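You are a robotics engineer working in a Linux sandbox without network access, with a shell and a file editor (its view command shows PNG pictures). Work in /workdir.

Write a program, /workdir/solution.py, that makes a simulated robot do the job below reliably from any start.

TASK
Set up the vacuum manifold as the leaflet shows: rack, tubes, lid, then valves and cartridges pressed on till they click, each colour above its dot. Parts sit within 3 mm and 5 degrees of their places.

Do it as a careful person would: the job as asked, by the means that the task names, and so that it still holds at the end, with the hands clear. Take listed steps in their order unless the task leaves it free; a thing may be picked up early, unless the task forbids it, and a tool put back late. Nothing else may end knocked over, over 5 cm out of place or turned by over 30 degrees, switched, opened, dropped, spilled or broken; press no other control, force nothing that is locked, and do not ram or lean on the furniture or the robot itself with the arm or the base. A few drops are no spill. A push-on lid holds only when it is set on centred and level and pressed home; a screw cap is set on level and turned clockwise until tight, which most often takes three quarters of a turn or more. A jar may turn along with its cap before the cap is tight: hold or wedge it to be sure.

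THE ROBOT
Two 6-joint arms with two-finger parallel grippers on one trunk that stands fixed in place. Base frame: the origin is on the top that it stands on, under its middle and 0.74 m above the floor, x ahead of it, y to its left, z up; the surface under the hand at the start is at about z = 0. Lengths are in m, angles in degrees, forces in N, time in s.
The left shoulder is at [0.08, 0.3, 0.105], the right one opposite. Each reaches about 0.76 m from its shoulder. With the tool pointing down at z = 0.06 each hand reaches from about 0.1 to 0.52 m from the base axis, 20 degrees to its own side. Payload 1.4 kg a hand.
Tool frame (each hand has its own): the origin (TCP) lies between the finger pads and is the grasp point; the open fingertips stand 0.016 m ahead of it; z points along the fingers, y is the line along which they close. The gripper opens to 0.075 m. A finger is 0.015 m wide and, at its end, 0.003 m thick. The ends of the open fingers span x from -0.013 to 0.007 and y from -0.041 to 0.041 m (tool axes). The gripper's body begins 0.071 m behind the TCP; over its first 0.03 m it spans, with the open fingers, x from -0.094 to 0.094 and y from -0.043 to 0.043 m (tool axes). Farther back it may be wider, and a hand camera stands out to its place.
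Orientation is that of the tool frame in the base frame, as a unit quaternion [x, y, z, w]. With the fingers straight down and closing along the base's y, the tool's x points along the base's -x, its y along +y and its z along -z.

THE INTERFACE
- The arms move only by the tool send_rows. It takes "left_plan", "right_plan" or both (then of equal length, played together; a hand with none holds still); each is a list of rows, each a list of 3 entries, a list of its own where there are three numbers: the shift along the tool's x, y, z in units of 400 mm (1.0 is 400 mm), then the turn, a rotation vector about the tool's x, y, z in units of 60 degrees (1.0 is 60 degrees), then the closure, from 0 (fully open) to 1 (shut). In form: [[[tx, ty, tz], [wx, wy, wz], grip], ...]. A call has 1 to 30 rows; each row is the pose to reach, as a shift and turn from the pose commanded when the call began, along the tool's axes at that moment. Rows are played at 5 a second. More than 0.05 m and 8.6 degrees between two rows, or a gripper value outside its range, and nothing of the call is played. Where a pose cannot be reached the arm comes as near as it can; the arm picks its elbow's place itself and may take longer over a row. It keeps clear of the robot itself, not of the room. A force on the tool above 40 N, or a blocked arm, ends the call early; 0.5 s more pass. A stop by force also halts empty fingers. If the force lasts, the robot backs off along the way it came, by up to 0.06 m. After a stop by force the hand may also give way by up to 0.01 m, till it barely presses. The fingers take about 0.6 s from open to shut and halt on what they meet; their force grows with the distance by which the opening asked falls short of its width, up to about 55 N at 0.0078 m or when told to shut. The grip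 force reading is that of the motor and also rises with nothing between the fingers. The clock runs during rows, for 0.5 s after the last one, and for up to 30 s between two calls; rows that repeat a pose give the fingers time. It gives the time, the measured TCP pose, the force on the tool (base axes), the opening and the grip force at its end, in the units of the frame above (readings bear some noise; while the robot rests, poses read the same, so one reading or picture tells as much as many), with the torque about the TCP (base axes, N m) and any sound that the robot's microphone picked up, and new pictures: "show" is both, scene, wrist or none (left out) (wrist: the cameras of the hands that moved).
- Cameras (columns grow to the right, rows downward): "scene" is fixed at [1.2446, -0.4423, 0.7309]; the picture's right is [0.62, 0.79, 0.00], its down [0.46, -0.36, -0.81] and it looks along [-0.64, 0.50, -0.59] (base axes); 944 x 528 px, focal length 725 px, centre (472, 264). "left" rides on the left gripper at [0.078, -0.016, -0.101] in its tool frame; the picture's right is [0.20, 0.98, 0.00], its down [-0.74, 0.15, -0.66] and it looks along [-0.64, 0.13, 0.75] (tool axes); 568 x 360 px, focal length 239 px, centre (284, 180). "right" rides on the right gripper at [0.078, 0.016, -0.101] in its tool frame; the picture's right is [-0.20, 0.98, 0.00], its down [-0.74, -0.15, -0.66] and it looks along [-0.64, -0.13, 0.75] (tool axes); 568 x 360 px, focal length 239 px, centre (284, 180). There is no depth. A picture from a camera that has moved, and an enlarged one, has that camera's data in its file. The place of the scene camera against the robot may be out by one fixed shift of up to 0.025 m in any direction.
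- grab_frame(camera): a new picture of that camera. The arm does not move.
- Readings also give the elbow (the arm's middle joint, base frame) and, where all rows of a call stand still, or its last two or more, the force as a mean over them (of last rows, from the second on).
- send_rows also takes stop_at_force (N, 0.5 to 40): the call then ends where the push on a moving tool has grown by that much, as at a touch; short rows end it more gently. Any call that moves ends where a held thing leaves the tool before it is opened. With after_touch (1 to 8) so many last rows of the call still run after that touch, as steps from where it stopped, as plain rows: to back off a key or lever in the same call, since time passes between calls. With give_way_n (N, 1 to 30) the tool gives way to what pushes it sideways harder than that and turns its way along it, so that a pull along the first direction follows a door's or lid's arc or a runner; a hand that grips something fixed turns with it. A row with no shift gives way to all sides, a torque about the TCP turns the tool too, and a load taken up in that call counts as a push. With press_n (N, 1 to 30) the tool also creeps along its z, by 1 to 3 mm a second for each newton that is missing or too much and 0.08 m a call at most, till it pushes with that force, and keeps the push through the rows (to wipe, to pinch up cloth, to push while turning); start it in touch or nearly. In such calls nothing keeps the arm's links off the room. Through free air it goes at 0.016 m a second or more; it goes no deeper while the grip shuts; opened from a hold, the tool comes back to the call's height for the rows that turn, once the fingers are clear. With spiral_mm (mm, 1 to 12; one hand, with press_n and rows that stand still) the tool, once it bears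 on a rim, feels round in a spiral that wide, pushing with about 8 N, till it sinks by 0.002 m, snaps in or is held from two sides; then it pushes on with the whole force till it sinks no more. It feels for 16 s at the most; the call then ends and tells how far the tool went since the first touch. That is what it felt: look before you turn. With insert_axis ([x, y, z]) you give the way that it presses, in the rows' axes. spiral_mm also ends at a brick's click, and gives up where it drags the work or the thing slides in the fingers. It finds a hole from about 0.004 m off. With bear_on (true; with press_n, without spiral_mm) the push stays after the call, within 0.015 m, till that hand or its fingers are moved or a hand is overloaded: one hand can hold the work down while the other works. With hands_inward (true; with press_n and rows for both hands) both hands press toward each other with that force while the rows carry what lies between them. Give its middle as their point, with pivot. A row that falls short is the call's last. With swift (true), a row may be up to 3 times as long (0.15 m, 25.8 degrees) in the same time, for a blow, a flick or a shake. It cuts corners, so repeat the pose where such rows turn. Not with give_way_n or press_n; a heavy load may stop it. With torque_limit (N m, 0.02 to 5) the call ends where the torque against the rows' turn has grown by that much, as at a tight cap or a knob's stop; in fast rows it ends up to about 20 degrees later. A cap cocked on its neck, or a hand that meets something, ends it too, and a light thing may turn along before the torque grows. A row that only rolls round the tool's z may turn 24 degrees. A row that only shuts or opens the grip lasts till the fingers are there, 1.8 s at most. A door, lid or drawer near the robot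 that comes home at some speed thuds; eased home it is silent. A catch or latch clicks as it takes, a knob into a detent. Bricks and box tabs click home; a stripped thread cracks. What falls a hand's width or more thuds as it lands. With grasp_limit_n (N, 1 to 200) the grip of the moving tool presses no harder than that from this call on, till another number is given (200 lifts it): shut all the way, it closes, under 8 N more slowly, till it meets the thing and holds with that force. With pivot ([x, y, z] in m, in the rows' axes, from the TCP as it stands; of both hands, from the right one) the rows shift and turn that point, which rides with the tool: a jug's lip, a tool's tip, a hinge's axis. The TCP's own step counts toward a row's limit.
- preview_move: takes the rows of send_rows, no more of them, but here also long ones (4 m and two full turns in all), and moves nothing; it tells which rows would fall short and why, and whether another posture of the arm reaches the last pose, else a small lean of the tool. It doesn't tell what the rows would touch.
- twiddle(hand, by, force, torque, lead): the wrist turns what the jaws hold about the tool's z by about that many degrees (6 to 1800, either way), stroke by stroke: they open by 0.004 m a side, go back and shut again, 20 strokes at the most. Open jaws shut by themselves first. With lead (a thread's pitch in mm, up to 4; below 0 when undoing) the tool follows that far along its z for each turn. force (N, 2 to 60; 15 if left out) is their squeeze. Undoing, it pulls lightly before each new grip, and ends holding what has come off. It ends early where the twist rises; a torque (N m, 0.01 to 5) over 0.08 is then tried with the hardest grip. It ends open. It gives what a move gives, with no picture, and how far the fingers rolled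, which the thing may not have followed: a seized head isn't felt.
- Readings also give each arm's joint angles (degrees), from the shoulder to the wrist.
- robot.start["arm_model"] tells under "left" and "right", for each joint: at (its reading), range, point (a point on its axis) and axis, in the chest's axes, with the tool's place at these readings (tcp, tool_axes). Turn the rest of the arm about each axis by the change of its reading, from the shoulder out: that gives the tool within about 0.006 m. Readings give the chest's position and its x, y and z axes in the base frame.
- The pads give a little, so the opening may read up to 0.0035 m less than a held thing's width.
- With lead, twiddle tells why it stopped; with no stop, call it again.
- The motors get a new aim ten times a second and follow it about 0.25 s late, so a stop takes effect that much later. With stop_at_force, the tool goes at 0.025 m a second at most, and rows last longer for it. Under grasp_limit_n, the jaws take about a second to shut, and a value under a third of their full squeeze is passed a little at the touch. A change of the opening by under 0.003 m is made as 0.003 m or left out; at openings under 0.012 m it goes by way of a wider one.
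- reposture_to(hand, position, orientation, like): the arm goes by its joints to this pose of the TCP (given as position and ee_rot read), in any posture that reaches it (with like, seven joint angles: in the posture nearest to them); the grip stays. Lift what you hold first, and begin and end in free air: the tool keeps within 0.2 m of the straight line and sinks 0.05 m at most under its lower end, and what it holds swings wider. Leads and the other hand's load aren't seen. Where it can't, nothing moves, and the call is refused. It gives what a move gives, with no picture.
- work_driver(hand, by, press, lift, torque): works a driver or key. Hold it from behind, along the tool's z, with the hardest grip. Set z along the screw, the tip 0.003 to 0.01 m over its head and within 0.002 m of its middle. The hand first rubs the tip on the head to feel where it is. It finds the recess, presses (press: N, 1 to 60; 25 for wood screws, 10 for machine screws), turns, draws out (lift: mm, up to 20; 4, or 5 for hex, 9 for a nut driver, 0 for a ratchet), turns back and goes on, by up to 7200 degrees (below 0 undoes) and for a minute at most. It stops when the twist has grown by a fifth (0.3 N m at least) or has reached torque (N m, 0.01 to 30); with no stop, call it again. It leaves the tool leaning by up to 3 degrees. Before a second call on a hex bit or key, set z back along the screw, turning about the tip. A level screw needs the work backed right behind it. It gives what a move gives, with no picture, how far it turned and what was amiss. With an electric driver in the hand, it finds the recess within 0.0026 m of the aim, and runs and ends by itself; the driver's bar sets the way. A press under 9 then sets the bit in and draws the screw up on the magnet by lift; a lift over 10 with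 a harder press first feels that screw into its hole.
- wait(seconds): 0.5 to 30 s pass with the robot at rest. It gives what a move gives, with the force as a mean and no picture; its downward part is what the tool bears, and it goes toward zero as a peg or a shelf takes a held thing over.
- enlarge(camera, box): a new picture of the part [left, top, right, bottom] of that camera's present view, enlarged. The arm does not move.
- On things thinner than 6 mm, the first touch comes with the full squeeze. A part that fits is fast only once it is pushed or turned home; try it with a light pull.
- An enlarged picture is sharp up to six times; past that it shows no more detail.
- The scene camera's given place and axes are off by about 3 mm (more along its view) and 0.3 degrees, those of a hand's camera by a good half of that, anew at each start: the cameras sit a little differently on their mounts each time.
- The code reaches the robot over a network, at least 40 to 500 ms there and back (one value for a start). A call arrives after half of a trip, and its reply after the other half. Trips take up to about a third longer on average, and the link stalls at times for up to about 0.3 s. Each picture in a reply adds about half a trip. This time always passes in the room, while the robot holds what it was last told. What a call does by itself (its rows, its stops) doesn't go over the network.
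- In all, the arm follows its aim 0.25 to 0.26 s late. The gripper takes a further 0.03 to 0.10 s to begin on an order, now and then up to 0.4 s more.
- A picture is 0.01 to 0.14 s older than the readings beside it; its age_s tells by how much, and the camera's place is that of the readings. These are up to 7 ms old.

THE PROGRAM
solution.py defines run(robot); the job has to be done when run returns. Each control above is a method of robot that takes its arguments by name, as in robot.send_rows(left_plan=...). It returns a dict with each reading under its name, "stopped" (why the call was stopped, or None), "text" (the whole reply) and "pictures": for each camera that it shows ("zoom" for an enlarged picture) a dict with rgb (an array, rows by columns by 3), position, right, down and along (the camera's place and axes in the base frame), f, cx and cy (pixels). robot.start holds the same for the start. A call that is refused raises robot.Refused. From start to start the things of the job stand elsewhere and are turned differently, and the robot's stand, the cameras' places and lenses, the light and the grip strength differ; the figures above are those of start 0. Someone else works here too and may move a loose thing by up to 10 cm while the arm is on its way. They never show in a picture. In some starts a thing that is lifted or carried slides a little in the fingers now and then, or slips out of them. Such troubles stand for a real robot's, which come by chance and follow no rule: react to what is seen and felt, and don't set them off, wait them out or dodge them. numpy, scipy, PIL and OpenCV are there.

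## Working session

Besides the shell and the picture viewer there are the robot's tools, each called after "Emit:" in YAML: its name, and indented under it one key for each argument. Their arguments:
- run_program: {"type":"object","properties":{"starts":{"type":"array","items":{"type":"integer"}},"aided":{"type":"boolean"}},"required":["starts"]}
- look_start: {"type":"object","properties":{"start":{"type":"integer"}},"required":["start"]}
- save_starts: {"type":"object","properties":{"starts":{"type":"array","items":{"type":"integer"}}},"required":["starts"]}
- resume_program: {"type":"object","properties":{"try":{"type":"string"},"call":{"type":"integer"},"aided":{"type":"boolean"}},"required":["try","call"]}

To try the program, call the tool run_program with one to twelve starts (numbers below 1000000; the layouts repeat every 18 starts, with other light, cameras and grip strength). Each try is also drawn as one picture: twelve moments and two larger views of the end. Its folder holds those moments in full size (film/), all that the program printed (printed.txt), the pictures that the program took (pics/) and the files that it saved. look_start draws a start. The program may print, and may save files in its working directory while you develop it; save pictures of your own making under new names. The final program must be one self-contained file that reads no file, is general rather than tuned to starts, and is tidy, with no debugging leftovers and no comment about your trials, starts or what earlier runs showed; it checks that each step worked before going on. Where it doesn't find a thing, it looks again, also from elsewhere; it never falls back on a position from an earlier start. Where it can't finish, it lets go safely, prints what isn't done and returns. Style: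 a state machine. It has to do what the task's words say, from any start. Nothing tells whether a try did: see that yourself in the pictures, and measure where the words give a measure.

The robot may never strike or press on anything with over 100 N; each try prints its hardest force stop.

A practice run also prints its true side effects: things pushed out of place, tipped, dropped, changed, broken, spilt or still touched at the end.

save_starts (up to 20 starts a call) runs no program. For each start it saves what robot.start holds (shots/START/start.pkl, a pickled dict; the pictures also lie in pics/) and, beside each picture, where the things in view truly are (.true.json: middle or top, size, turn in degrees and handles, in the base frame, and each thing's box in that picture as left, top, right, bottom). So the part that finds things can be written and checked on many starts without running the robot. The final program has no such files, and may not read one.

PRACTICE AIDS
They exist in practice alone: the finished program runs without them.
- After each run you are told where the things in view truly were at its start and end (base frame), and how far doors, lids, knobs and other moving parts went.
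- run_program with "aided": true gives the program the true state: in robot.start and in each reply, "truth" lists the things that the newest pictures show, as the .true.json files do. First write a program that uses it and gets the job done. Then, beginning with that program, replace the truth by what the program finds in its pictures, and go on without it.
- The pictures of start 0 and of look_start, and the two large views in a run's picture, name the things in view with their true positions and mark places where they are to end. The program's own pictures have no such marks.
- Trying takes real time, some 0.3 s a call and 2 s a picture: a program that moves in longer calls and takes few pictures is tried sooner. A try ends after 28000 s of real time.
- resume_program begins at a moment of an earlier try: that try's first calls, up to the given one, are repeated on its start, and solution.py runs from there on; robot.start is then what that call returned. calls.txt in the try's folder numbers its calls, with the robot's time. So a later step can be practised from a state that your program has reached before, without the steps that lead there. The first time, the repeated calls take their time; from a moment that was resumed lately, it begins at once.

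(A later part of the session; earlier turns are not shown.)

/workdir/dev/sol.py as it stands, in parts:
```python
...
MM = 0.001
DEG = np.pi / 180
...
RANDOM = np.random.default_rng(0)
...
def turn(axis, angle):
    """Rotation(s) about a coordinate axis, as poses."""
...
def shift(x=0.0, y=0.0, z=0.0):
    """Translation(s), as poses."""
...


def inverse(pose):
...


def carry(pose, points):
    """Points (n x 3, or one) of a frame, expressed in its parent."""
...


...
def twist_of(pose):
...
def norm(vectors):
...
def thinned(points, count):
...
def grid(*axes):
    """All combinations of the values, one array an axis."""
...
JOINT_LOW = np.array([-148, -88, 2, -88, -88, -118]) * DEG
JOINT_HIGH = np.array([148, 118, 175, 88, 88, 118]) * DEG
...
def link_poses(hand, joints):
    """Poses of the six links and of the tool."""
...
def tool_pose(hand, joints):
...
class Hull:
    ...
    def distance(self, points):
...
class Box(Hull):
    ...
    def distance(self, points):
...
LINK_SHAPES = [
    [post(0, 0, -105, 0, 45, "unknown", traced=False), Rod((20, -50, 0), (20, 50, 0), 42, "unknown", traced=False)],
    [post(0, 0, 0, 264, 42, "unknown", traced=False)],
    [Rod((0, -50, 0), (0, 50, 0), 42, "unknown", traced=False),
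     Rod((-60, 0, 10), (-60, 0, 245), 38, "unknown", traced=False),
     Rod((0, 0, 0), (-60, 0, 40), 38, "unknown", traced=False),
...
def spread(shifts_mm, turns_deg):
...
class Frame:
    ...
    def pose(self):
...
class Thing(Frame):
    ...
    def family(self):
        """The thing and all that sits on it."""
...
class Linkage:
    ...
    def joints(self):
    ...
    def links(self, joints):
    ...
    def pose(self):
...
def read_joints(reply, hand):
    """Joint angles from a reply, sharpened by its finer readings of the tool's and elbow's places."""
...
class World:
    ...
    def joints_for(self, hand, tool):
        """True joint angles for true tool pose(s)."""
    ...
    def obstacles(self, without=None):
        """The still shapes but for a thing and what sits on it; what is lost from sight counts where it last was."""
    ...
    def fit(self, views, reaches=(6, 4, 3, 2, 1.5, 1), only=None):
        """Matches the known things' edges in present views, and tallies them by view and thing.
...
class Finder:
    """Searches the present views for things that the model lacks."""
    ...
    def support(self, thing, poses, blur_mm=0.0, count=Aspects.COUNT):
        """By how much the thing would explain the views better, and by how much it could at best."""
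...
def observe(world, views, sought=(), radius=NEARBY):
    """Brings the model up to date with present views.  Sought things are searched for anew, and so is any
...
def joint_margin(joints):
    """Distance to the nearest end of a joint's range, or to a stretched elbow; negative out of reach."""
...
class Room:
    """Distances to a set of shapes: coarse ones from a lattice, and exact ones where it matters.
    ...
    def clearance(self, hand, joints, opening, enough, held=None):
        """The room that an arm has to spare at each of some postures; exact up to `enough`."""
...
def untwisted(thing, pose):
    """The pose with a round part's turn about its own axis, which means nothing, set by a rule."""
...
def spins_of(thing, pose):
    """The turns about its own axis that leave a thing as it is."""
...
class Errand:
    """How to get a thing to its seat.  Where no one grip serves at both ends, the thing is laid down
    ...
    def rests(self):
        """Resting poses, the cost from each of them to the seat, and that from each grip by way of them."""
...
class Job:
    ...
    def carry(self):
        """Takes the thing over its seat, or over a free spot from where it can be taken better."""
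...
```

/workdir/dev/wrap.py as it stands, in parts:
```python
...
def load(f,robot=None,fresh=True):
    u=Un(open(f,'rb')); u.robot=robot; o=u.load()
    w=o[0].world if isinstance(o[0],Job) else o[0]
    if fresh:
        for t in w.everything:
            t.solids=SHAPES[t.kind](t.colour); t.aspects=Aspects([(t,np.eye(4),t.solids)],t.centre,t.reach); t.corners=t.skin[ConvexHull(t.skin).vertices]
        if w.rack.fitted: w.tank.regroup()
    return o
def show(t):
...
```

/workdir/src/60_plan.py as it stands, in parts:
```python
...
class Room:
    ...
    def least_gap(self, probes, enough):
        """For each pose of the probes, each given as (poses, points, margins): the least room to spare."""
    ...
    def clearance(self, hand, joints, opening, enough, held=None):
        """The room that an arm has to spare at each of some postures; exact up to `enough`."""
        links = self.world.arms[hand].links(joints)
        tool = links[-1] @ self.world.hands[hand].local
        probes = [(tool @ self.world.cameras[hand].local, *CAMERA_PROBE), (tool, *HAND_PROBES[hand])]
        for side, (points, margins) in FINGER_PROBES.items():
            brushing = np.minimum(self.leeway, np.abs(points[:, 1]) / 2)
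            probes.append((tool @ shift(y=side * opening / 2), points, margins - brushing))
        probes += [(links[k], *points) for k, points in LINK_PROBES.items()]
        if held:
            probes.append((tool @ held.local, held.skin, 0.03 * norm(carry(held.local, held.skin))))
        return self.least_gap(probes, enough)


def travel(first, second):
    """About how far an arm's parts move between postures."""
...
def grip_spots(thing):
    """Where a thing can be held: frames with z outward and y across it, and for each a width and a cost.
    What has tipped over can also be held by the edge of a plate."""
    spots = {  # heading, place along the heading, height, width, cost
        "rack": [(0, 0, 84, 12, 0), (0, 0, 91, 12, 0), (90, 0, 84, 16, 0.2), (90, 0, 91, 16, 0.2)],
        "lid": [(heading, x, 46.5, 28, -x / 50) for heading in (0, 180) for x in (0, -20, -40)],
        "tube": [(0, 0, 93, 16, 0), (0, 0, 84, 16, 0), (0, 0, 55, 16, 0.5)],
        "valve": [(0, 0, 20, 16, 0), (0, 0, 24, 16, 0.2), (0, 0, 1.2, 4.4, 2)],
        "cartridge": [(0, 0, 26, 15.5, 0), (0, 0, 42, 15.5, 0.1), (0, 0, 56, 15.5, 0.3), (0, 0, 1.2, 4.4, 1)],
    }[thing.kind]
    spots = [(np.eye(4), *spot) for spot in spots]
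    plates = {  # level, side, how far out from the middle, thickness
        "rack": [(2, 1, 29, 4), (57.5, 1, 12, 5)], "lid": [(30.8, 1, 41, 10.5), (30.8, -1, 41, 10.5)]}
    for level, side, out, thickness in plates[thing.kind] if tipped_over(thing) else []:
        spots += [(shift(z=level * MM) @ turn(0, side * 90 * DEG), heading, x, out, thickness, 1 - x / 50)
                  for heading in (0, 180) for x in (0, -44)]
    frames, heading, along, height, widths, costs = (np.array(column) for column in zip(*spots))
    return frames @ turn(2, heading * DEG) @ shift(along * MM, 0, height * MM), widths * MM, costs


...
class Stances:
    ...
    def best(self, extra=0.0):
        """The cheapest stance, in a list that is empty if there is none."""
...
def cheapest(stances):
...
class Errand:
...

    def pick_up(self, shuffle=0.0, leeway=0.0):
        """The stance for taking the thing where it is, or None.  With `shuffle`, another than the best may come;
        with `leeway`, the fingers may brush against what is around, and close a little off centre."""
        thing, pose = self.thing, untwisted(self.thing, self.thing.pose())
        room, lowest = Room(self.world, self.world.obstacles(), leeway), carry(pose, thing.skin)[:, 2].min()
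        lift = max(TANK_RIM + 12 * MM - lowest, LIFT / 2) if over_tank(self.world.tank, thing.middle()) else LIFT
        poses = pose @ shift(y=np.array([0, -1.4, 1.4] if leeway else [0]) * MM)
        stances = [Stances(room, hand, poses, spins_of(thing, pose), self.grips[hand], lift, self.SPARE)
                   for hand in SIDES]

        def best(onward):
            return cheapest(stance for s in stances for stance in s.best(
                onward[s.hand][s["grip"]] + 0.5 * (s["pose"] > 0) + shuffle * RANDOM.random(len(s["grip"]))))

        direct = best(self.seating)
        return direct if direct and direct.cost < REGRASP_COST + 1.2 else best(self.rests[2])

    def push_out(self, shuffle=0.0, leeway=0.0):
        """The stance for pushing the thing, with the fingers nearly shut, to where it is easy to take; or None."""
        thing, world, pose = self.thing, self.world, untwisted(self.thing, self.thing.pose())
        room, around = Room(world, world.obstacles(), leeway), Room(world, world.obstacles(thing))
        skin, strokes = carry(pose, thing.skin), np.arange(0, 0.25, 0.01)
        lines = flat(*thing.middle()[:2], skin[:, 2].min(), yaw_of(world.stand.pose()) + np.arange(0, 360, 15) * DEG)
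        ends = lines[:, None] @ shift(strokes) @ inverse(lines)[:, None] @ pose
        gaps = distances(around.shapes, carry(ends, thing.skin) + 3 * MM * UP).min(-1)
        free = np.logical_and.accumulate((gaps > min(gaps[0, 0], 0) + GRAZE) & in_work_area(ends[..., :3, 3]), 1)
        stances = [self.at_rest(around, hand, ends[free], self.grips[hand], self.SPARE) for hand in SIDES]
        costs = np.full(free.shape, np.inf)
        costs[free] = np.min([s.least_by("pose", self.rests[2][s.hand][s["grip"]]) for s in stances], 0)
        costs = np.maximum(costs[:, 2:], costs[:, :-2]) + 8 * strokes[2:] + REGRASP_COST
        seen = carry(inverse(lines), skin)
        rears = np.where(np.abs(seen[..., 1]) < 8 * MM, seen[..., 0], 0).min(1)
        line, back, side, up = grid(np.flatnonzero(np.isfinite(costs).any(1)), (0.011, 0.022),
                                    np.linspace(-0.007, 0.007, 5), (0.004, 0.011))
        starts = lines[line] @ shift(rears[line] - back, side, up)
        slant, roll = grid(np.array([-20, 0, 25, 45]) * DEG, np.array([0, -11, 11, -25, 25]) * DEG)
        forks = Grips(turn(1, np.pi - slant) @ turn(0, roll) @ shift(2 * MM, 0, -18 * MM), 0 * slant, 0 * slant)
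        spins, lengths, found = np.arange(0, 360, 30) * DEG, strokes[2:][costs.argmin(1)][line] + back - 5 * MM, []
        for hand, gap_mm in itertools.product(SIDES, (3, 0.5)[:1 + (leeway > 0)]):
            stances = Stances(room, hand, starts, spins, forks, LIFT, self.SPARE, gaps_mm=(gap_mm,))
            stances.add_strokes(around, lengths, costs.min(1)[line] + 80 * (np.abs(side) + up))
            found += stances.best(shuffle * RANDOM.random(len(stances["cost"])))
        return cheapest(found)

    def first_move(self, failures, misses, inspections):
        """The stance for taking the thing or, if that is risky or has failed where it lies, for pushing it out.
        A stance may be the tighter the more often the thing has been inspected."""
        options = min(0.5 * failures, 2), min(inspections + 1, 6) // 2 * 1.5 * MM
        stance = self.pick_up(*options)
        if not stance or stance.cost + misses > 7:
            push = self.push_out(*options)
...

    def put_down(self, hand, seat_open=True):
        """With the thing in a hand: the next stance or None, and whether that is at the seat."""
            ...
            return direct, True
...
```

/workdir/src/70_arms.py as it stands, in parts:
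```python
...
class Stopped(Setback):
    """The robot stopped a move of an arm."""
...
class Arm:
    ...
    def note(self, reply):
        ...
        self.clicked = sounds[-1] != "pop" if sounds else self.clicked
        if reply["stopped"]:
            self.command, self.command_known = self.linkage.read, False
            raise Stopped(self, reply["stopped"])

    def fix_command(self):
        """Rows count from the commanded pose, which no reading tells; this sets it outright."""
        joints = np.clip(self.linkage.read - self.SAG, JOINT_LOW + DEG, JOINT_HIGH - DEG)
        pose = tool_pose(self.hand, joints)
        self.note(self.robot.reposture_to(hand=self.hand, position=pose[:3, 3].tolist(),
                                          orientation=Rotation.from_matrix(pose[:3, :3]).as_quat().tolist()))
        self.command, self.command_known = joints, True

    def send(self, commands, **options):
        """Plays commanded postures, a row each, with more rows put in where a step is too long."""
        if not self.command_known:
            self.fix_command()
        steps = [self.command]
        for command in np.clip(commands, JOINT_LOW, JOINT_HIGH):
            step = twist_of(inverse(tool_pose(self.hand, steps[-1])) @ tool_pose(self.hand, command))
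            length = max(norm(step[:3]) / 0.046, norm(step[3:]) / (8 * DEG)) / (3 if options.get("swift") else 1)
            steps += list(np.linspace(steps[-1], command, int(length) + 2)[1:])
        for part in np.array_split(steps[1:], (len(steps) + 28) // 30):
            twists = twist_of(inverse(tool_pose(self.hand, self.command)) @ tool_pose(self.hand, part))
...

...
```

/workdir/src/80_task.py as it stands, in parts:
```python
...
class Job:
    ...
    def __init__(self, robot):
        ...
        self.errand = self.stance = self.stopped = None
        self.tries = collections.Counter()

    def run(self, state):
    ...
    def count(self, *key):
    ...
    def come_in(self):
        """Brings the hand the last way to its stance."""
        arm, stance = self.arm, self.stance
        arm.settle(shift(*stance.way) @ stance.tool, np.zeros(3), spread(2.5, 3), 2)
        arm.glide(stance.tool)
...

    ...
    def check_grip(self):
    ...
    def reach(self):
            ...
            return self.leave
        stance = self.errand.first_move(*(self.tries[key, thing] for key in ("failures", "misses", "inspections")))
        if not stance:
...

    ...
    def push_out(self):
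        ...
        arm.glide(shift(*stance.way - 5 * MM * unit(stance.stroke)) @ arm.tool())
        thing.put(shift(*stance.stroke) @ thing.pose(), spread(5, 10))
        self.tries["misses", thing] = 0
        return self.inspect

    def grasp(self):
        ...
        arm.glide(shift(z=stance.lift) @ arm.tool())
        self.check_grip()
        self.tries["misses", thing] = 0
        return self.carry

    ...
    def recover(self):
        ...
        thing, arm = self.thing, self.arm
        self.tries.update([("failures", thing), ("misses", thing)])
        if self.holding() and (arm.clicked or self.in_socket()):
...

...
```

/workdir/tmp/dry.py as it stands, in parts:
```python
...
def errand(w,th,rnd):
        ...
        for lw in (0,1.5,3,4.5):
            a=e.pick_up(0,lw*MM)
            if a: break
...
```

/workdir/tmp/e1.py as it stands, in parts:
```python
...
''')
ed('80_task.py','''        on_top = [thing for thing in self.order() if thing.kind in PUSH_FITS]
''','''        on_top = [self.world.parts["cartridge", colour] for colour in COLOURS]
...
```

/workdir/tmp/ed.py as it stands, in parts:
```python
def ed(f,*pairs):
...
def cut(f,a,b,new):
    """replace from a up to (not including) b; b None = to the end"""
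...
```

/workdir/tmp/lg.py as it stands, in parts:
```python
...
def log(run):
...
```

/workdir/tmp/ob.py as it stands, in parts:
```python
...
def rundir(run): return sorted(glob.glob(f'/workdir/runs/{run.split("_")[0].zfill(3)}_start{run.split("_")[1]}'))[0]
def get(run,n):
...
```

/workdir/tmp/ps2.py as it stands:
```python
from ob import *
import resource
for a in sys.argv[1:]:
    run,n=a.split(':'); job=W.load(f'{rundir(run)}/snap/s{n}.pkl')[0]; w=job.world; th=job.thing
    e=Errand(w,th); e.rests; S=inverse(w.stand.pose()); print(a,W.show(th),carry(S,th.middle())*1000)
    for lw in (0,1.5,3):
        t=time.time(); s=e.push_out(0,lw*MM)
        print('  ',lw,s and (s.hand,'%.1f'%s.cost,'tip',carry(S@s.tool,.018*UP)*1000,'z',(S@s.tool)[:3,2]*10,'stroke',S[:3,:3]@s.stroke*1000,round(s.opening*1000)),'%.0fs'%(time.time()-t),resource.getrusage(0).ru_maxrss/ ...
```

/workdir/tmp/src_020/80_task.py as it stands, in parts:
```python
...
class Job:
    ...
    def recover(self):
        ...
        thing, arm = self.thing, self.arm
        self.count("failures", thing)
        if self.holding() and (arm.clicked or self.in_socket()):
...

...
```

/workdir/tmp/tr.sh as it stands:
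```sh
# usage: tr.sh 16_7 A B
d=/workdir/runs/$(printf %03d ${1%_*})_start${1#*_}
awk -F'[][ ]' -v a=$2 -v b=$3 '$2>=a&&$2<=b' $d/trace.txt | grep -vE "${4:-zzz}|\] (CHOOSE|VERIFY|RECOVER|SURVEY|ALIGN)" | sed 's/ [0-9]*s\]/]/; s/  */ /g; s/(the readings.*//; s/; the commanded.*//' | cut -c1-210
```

```bash
cd /workdir/tmp; python3 - <<'E'
from sc import *
w=W.load(rundir('21_71')+'/snap/end.pkl')[0].world; out=[]
for d in sorted(glob.glob('/workdir/runs/0[12][0-9]_*/log.stream')):
    a,b=d.split('/')[3].split('_start')
    if int(a)<14: continue
    L=[e for e in log(f'{a}_{b}') if 'left_position' in e['r']]
    for h in SIDES:
        E=[e for e in L if h+'_plan' in e['kw'] and norm((np.array(e['r'][h+'_position'])-SHOULDER[h])[:2])<.25 and e['r'][h+'_position'][2]<.2]
        for e in E:
            q=read_joints(e['r'],h); K=link_poses(h,q); P=np.vstack([carry(K[-1]@w.cameras[h].local,CAMERA_PROBE[0]),carry(K[-1],HAND_PROBES[h][0])])
            ds=[s.distance(carry(inverse(K[k]),P)).min()*1000 for k in (0,1) for s in LINK_SHAPES[k]]
            out.append((*np.round(ds),f'{a}_{b}',e['n'],'BODY' if 'body' in e['r']['text'] else ''))
for k in range(3): print([' '.join(map(str,o)) for o in sorted(out,key=lambda o:o[k])[:(12,6,9)[k]]])
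E
```

```text
['33.0 3.0 23.0 016_13 529 ', '33.0 3.0 23.0 016_13 530 ', '36.0 8.0 21.0 016_13 531 ', '37.0 6.0 24.0 016_13 526 ', '37.0 4.0 10.0 021_71 362 ', '38.0 10.0 35.0 018_36 544 ', '38.0 10.0 36.0 018_36 545 ', '38.0 11.0 26.0 018_36 546 ', '39.0 22.0 35.0 017_43 90 ', '39.0 20.0 29.0 020_54 582 ', '39.0 21.0 29.0 020_54 583 ', '40.0 17.0 31.0 014_5 506 ']
['33.0 3.0 23.0 016_13 529 ', '33.0 3.0 23.0 016_13 530 ', '37.0 4.0 10.0 021_71 362 ', '37.0 6.0 24.0 016_13 526 ', '40.0 7.0 12.0 021_71 363 ', '36.0 8.0 21.0 016_13 531 ']
['51.0 31.0 -6.0 021_71 338 BODY', '51.0 31.0 -6.0 021_71 339 BODY', '49.0 29.0 -6.0 021_71 340 BODY', '49.0 28.0 -6.0 021_71 341 ', '56.0 35.0 -5.0 021_71 335 ', '52.0 14.0 -4.0 018_37 93 ', '55.0 32.0 -2.0 021_71 349 ', '55.0 33.0 -1.0 021_71 343 BODY', '54.0 32.0 -1.0 021_71 346 ']
```

```bash
cd /workdir/tmp; python3 - <<'E'
from ed import *
ed('70_arms.py','''        if reply["stopped"]:
            self.command, self.command_known = self.linkage.read, False
            raise Stopped(self, reply["stopped"])
''','''        if reply["stopped"] or "out of reach" in reply["text"]:
            self.command, self.command_known = self.linkage.read, False
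            raise Stopped(self, reply["stopped"] or "fell short of a pose")
''','''        """Rows count from the commanded pose, which no reading tells; this sets it outright."""
''','''        """Rows count from the commanded pose, which no reading tells; this sets it outright.
        Where the robot won't have that, the measured pose has to do for now."""
''','''        self.note(self.robot.reposture_to(hand=self.hand, position=pose[:3, 3].tolist(),
                                          orientation=Rotation.from_matrix(pose[:3, :3]).as_quat().tolist()))
        self.command, self.command_known = joints, True
''','''        try:
            self.note(self.robot.reposture_to(hand=self.hand, position=pose[:3, 3].tolist(),
                                              orientation=Rotation.from_matrix(pose[:3, :3]).as_quat().tolist()))
            self.command, self.command_known = joints, True
        except self.robot.Refused:
            self.command = self.linkage.read
''','''        steps = [self.command]
        for command in np.clip(commands, JOINT_LOW, JOINT_HIGH):
            step = twist_of(inverse(tool_pose(self.hand, steps[-1])) @ tool_pose(self.hand, command))
            length = max(norm(step[:3]) / 0.046, norm(step[3:]) / (8 * DEG)) / (3 if options.get("swift") else 1)
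            steps += list(np.linspace(steps[-1], command, int(length) + 2)[1:])
''','''        steps, ahead = [self.command], list(np.clip(commands, JOINT_LOW, JOINT_HIGH)[::-1])
        while ahead:
            step = twist_of(inverse(tool_pose(self.hand, steps[-1])) @ tool_pose(self.hand, ahead[-1]))
            if max(norm(step[:3]) / 0.046, norm(step[3:]) / (8 * DEG)) > (3 if options.get("swift") else 1):
                ahead.append((steps[-1] + ahead[-1]) / 2)
            else:
                steps.append(ahead.pop())
''')
ed('60_plan.py','''        return self.least_gap(probes, enough)
''','''        gaps, folded = self.least_gap(probes, enough), joints[:, 2] + joints[:, 3] > np.pi
        for poses, points, _ in probes[:2]:
            on_upper_arm = carry(inverse(links[1][folded]) @ poses[folded], thinned(points, 40))
            gaps[folded] = np.minimum(gaps[folded], LINK_SHAPES[1][0].distance(on_upper_arm).min(1) - 8 * MM)
        return gaps
''','''        "rack": [(0, 0, 84, 12, 0), (0, 0, 91, 12, 0), (90, 0, 84, 16, 0.2), (90, 0, 91, 16, 0.2)],
        "lid": [(heading, x, 46.5, 28, -x / 50) for heading in (0, 180) for x in (0, -20, -40)],
''','''        "rack": [(0, 0, 84, 12, 0), (0, 0, 91, 12, 0), (90, 0, 84, 16, 0.2), (90, 0, 91, 16, 0.2),
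                 (0, -78, 57.5, 36, 6)],
        "lid": [(heading, x, 46.5, 28, cost)
                for heading in (0, 180) for x, cost in ((0, 0), (-20, 0.4), (-40, 0.8), (-72, 6))],
''',
'''    def pick_up(self, shuffle=0.0, leeway=0.0):
        """The stance for taking the thing where it is, or None.  With `shuffle`, another than the best may come;
''','''    def pick_up(self, aversion, leeway):
        """The stance for taking the thing where it is, or None.  `aversion` gives an extra cost for stances;
''','''            return cheapest(stance for s in stances for stance in s.best(
                onward[s.hand][s["grip"]] + 0.5 * (s["pose"] > 0) + shuffle * RANDOM.random(len(s["grip"]))))
''','''            return cheapest(stance for s in stances
                            for stance in s.best(onward[s.hand][s["grip"]] + 0.5 * (s["pose"] > 0) + aversion(s)))
''','def push_out(self, shuffle=0.0, leeway=0.0):','def push_out(self, aversion, leeway):',
'stances.best(shuffle * RANDOM.random(len(stances["cost"])))','stances.best(aversion(stances))')
cut('60_plan.py','    def first_move','    def put_down','''    def first_move(self, misses, failures, inspections):
        """The stance for taking the thing or, if that is risky, for pushing it out.  It is unlike the stances that
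        missed, varies the more after each failure, and may be the tighter the more often the thing was inspected."""
        def aversion(stances):
            missed = [self.world.joints_for(miss.hand, miss.tool) for miss in misses if miss.hand == stances.hand]
            alike = sum(np.exp(-(travel(joints, stances["joints"]) / 0.15) ** 2) for joints in missed)
            return 2.5 * np.nan_to_num(alike) + min(0.3 * failures, 1) * RANDOM.random(len(stances["cost"]))

        leeway = min(inspections + 1, 6) // 2 * 1.5 * MM
        stance = self.pick_up(aversion, leeway)
        if not stance or stance.cost + len(misses) > 7:
            push = self.push_out(aversion, leeway)
            stance = push if push and (not stance or push.cost < stance.cost + len(misses)) else stance
        return stance if stance and stance.cost < 9 + 7 * inspections else None

''')
ed('80_task.py','''self.errand.first_move(*(self.tries[key, thing] for key in ("failures", "misses", "inspections")))''',
'''self.errand.first_move(self.misses[thing], self.tries["failures", thing],
                                        self.tries["inspections", thing])''',
'''spread(5, 10))
        self.tries["misses", thing] = 0
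''','''spread(5, 10))
        self.misses[thing].clear()
''','''        self.check_grip()
        self.tries["misses", thing] = 0
''','''        self.check_grip()
        self.misses[thing].clear()
''','''self.tries.update([("failures", thing), ("misses", thing)])''','self.count("failures", thing)',
'''        self.tries = collections.Counter()
''','''        self.tries, self.misses = collections.Counter(), collections.defaultdict(list)
''','''        """Brings the hand the last way to its stance."""
        arm, stance = self.arm, self.stance
''','''        """Brings the hand the last way to its stance, which counts as a miss till the thing has moved."""
        arm, stance = self.arm, self.stance
        self.misses[self.thing].append(stance)
''')
E
sed -i 's/pick_up(0,/pick_up(lambda s:0,/; s/push_out(0,/push_out(lambda s:0,/' dry.py ps2.py
sed -i 's/^    if fresh:/    if isinstance(o[0],Job) and not hasattr(o[0],"misses"): o[0].misses=collections.defaultdict(list)\n    if fresh:/' ../dev/wrap.py; cd ..; python3 build.py; cd tmp
for r in 67 71 73 70 72; do echo == $r; n=$(grep -m1 "REACH .*tube" /workdir/runs/021_start$r/trace.txt | tr -d '[' | cut -d' ' -f1); sh tr.sh 21_$r 50 $n 'REACH|INSPECT|settle|SEARCH|CARRY|staged|look|TEXT|INSERT' | cut -c1-110 | sed 's/ at .*//' | tr '\n' ';'; echo; done
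```

```text
== 67
[56] STAGED DROP rack row 10 of 22;[68] GRASP rack@bench [566.6 96.5 55. ] l10.6 y-177.8 left slant 60;[73] STAGED DROP rack row 9 of 29;[88] GRASP rack@bench [609.3 115.1 55.2] l8.6 y13.0 left slant 82;[95] STAGED DROP rack row 9 of 19;[110] GRASP rack@bench [610.2 97.7 53.5] l6.4 y173.0 left slant 42;[118] LAY_DOWN ;[128] GRASP rack@bench [241.4 185.3 50.5] l0.4 y-3.0 left slant 60;[150] RELEASE off [-0.7 0.2 8.3 0.2 -0. -0.1] ;
== 71
[53] STAGED DROP rack row 10 of 27;[64] GRASP rack@bench [577.8 137.1 56.9] l0.4 y6.2 left slant 60;[73] STAGED DROP rack row 14 of 26;[91] GRASP rack@bench [583.9 139.7 55.1] l0.4 y6.0 left slant 60;[99] STAGED DROP rack row 16 of 25;[182] GRASP rack@bench [602.9 155.8 68. ] l49.2 y1.2 left slant 75;[208] RELEASE off [-0.1 -0. 23.6 0.4 0.1 -0. ] ;
== 73
[55] STAGED DROP rack row 15 of 28;[67] GRASP rack@bench [573.1 92.1 54.6] l5.9 y171.6 left slant 54;[70] !! Setback: the fingers don't get to the rack;[78] GRASP rack@bench [592.8 90. 54. ] l6.7 y-3.7 left slant 42;[86] STAGED DROP rack row 11 of 26;[100] GRASP rack@bench [617.1 110.1 56.8] l8.3 y12.3 left slant 75;[109] STAGED DROP rack row 6 of 18;[124] GRASP rack@bench [635.9 117.7 57. ] l8.4 y169.8 left slant 60;[145] RELEASE off [ 0.1 -0.5 9.2 0. -0.2 0.2] ;
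== 70
[55] STAGED DROP rack row 12 of 26;[66] GRASP rack@bench [541.3 134.4 58. ] l0.4 y-3.3 left slant 60;[71] STAGED DROP rack row 14 of 23;[98] GRASP rack@bench [618.9 124.6 28.4] l100.6 y176.3 left slant 68;[104] LAY_DOWN ;[117] GRASP rack@bench [ 415.6 -231.5 50.3] l0.1 y-44.9 left slant 60;[141] RELEASE off [-0.7 -0.1 2.4 0.1 0.1 -0. ] ;
== 72
[54] STAGED DROP rack row 18 of 25;[67] GRASP rack@bench [618.1 63.6 174.9] l0.3 y1.7 left slant 60;[74] STAGED DROP rack row 1 of 9;[105] GRASP rack@bench [618.7 62.8 175. ] l0.2 y-178.8 left slant 60;[113] STAGED DROP rack row 2 of 9;[127] GRASP rack@bench [617. 63.1 174.6] l0.4 y-178.8 left slant 60;[151] RELEASE off [-0.4 0.5 42.3 0.1 0.1 0.1] ;
```

```bash
cd /workdir/tmp; last(){ ls /workdir/runs/$1/snap | grep '^s' | tr -d 's.pkl' | sort -n | tail -2 | head -1; }; python3 tip.py rack 0 21_65:$(last 021_start65) 21_74:$(last 021_start74); sh tr.sh 21_64 150 351 'REACH|INSPECT|settle|SEARCH|CARRY|staged|TEXT|INSERT' | grep -E "yellow" | cut -c1-200 | head -8
```

```text
21_65:212 rack@bench [733.   83.5  55.6] l9.4 y-56.4 rack:NOPICK 4s 248
21_74:192 rack@bench [803.1  50.5  49.8] l0.2 y5.8 rack:NOPICK 5s 248
[240] GRASP yellow tube@stand [207.6 79.9 58.1] l0.2 y-92.8 right slant 60 at [-5.3 0. 93.8] open 34 cost 0.6 q [ 67. -7. 136. -9. -3. -1.] 
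[245] STAGED DROP yellow tube row 4 of 16
[348] !! The yellow tube can't be found.
[351] !! Not in place: yellow tube, lid, blue valve, green valve, yellow valve, red valve, blue cartridge, green cartridge, yellow cartridge, red cartridge
```

```bash
cd /workdir/tmp; cat > why.py <<'E'
from ob import *
for a in sys.argv[1:]:
    run,n=a.split(':'); job=W.load(f'{rundir(run)}/snap/s{n}.pkl')[0]; w=job.world; th=job.thing; e=Errand(w,th); pose=untwisted(th,th.pose()); print(W.show(th),W.show(w.leaflet))
    for h in SIDES:
        g,sp=grid(np.arange(len(e.grips[h].tools)),spins_of(th,pose)); T=pose@turn(2,sp)@e.grips[h].tools[g]; q=w.joints_for(h,T); ok=(joint_margin(q)>e.SPARE)&(T[:,2,2]<.1)&(joint_margin(w.joints_for(h,shift(z=LIFT)@T))>e.SPARE)
        wd=e.grips[h].widths[g]; print(h,'grips',collections.Counter((wd*1000).round().tolist()),'reach',collections.Counter((wd[ok]*1000).round().tolist()),'onward',np.isfinite(e.rests[2][h][g][ok]).sum())
        if ok.any():
            for sh in [None]+w.obstacles():
                c=Room(w,[sh] if sh else []).clearance(h,q[ok],wd[ok]+.004,0.)
                if (c<GRAZE).any(): print('   ',sh and getattr(sh[0],'name',sh[0]),(c<GRAZE).sum(),end=';')
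            print()
E
python3 why.py 21_65:212 21_74:192 | cut -c1-330; n=$(ls /workdir/runs/021_start64/snap | grep '^o' | tr -d 'o.pkl' | sort -n | awk '$1>245' | head -1); python3 ob.py -v -q 21_64:$n | cut -c1-300
```

```text
rack@bench [733.   83.5  55.6] l9.4 y-56.4 leaflet@bench [907.7 276.  130. ] l0.0 y-4.2
left grips Counter({16.0: 132, 12.0: 130, 36.0: 66}) reach Counter({36.0: 9, 12.0: 5}) onward 0
    None 14;    stand 14;    tank 14;    lid 14;    rack 14;    leaflet 14;    board 14;    red tube 14;    yellow tube 14;    green tube 14;    blue tube 14;    red cartridge 14;    yellow cartridge 14;    green cartridge 14;    blue cartridge 14;    red valve 14;    yellow valve 14;    green valve 14;    blue valve 14;    None
right grips Counter({16.0: 132, 12.0: 128, 36.0: 66}) reach Counter() onward 0
rack@bench [803.1  50.5  49.8] l0.2 y5.8 leaflet@bench [882.3 193.5 130. ] l0.0 y-14.6
left grips Counter({16.0: 132, 12.0: 128, 36.0: 66}) reach Counter({36.0: 9}) onward 0
    None 9;    stand 9;    tank 9;    lid 9;    rack 9;    leaflet 9;    board 9;    red tube 9;    yellow tube 9;    green tube 9;    blue tube 9;    red cartridge 9;    yellow cartridge 9;    green cartridge 9;    blue cartridge 9;    red valve 9;    yellow valve 9;    green valve 9;    blue valve 9;    None 9;
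right grips Counter({16.0: 132, 12.0: 130, 36.0: 66}) reach Counter({36.0: 3}) onward 0
    None 3;    stand 3;    tank 3;    lid 3;    rack 3;    leaflet 3;    board 3;    red tube 3;    yellow tube 3;    green tube 3;    blue tube 3;    red cartridge 3;    yellow cartridge 3;    green cartridge 3;    blue cartridge 3;    red valve 3;    yellow valve 3;    green valve 3;    blue valve 3;    None 3;
 cand yellow tube -3.79 [364.  80.  58.] 0; -4.12 [608.  -1.  67.] 0; -4.73 [260.  80.  58.] 0; -4.94 [520.  -1.  67.] 0;
 cand yellow tube 2.85 [255. 165.   8.] 90; 1.56 [263. 159.  16.] 90; 1.04 [288. 231.   8.] 90; 1.01 [282. 233.   8.] 90;
found [] sure {'tank': 168, 'lid': 167, 'green tube': 154, 'red valve': 152, 'yellow valve': 164}
21_64 254 3.1s []
```

```bash
cd /workdir/tmp; sed 's/^kind=/import sol; sol.tipped_over=lambda t:True\nkind=/' tip.py > tip2.py; python3 tip2.py rack 0 21_65:212 21_74:192; python3 - <<'E'
from ob import *
import sol
ot=Finder.try_out
def to(s,th,p,P):
    r=ot(s,th,p,P); post,tally=s.world.fit(s.views,(1,),th.family())
    print(W.show(th),r[1],[float(x[0].round(2)) for x in s.support(th,th.pose()[None])],[tuple(t[th]) for t in tally.values() if th in t]); return r
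Finder.try_out=to
w,views,sought=get('21_64',254); observe(w,views,sought,*w.args)
E
```

```text
21_65:212 rack@bench [733.   83.5  55.6] l9.4 y-56.4 rack:NOPICK 5s 248
21_74:192 rack@bench [803.1  50.5  49.8] l0.2 y5.8 rack:NOPICK 5s 269
yellow tube@bench [255.1 164.6   7.8] l90.0 y64.8 0.0 [2.74, 3.24] [(np.int64(7), np.int64(12)), (np.int64(0), np.int64(4)), (np.int64(8), np.int64(25)), (np.int64(6), np.int64(30))]
```

```bash
cd /workdir; ls; wc -l src/*; cat solution.py; grep -n "def try_out" -A75 src/50_find.py
```

```text
build.py
dev
pics
runs
shots
solution.py
src
start0
tmp
   203 src/10_geometry.py
   245 src/20_shapes.py
   325 src/30_vision.py
   305 src/40_world.py
   467 src/50_find.py
   432 src/60_plan.py
   185 src/70_arms.py
    82 src/75_eyes.py
   425 src/80_task.py
  2669 total
import sys; sys.path.insert(0,'/workdir/dev')
import wrap, drops
PLANS=[dict(rack=[1,1,1],tube=[0,1,0,0,1],lid=[1,1]),dict(rack=[1,1,1],tube=[1,0,0,1],lid=[1,1])]
def run(robot): wrap.main(robot,limit=3600,setbacks=18,setup=lambda j:drops.setup(j,PLANS),stop=lambda j,nm:nm=='reach' and j.thing.kind=='valve')
271:    def try_out(self, thing, parent, pose):
272-        """Fits a thing from a pose on.  Gives the filter's result and a merit, which is zero for a poor fit."""
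273-        suppose(thing, parent, pose)
274-        reaches = (2.5, 1.5, 1, 1) if thing.colour else (7, 5, 3, 2, 1.5, 1)
275-        posterior, tally = self.world.fit(self.views, reaches, thing.family())
276-        (gain,), (shown,) = self.support(thing, thing.pose()[None])
277-        fitting, count = edge_counts(tally.values(), thing.family())
278-        if fitting > 0.45 * count + 40 and self.agreement(thing) > 0.5:
279-            gain = max(gain, 0.21, 0.31 * shown)
280-        needed = 0.4 * count + 2 if thing.colour else least_share(thing) * count + 15
281-        good = (fitting > needed or thing.kind == "leaflet") and gain > max(0.2, 0.3 * shown)
282-        return posterior, gain * (0.5 + fitting / (count + 4)) * good
283-
284-    def find(self, thing, radius, loose):
285-        """Puts a thing into the model if it is found in a socket or, with `loose`, anywhere else."""
286-        world, candidates, merits = self.world, self.candidates(thing, radius, loose), []
287-        mark, last, last_band = world.mark(), thing.pose(), thing.band()
288-        for value, parent, pose in candidates[:3]:
289-            if value > (max(0.04, 0.7 * candidates[0][0]) if merits else -0.2):
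290-                merits.append(self.try_out(thing, parent, pose)[1] * max(value, 0.04))
291-                world.rewind(mark)
292-        thing.known = False
293-        world.aim(self.views)
294-        if max(merits, default=0) > 0:
295-            world.accept(self.try_out(thing, *candidates[np.argmax(merits)][1:])[0])
296-            axis = 2 if thing.colour else 0
297-            facing, moved = thing.pose()[:3, axis] @ last[:3, axis], norm(thing.band() - last_band)
298-            thing.sureness *= np.sign(facing) * (abs(facing) > 0.8 and moved < 60 * MM)
299-
300-    def include(self, thing):
301-        for backdrop, member in itertools.product(self.backdrops, thing.family()):
302-            backdrop.add(member.pose(), member.solids)
303-
304-    def agreement(self, thing):
305-        """The share of a known thing that has its colours in the views; near one if little of it shows."""
306-        pro, _, shown = self.evidence(thing, thing.pose()[None])[:, 1 if thing.colour else 0:, 0].sum(1)
307-        return (pro + 0.15) / (shown + 0.15)
308-
309-
310-def edge_counts(tallies, things):
311-    """How many edges of some things fit, and how many there are."""
312-    return sum((tally[thing] for tally in tallies for thing in things if thing in tally), np.zeros(2))
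313-
314-
315-def edge_share(tallies, things):
316-    """The share of edges that fit; a fair one if there are few."""
317-    fitting, count = edge_counts(tallies, things)
318-    return (fitting + 20) / (count + 27)
319-
320-
321-def least_share(thing):
322-    """The share of a thing's edges that has to fit.  Half of a plain board's fit even if it is off, and
323-    half of the stand's if it is the other way round."""
324-    return {"board": 0.7, "stand": 0.6}.get(thing.kind, 0.45)
325-
326-
327-def edges_fit(tallies, thing):
328-    """Whether a thing's edges fit in each view and in all together, by themselves or along with what sits on it."""
329-    def share(things):
330-        return min(edge_share(tallies, things), *(edge_share([tally], things) + 0.08 for tally in tallies))
331-
332-    return max(share([thing]), share(thing.family())) >= least_share(thing)
333-
334-
335-def both_ways(thing):
336-    """A thing's pose, and the one with its ends swapped that looks much the same."""
337-    swap = shift(z=2 * thing.solids[0].centre[2]) @ turn(1, np.pi) if thing.colour else turn(2, np.pi)
338-    return thing.pose(), thing.pose() @ swap
339-
340-
341-def likeness(view, others, thing, pose):
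342-    """About how many pixels around a thing have the colours that they would have with it at a pose."""
343-    steps = np.linspace(-1.3, 1.3, 64) * thing.reach * view.scale(thing.middle())
344-    pixels = np.rint(view.project(thing.middle()) + np.stack(grid(steps, steps), -1)).astype(int)
345-    pixels = pixels[view.inside(pixels)]
346-    kinds = Hits(others + [(thing, pose, thing.solids)], view.pose[:3, 3], view.rays(pixels)).classes()
```

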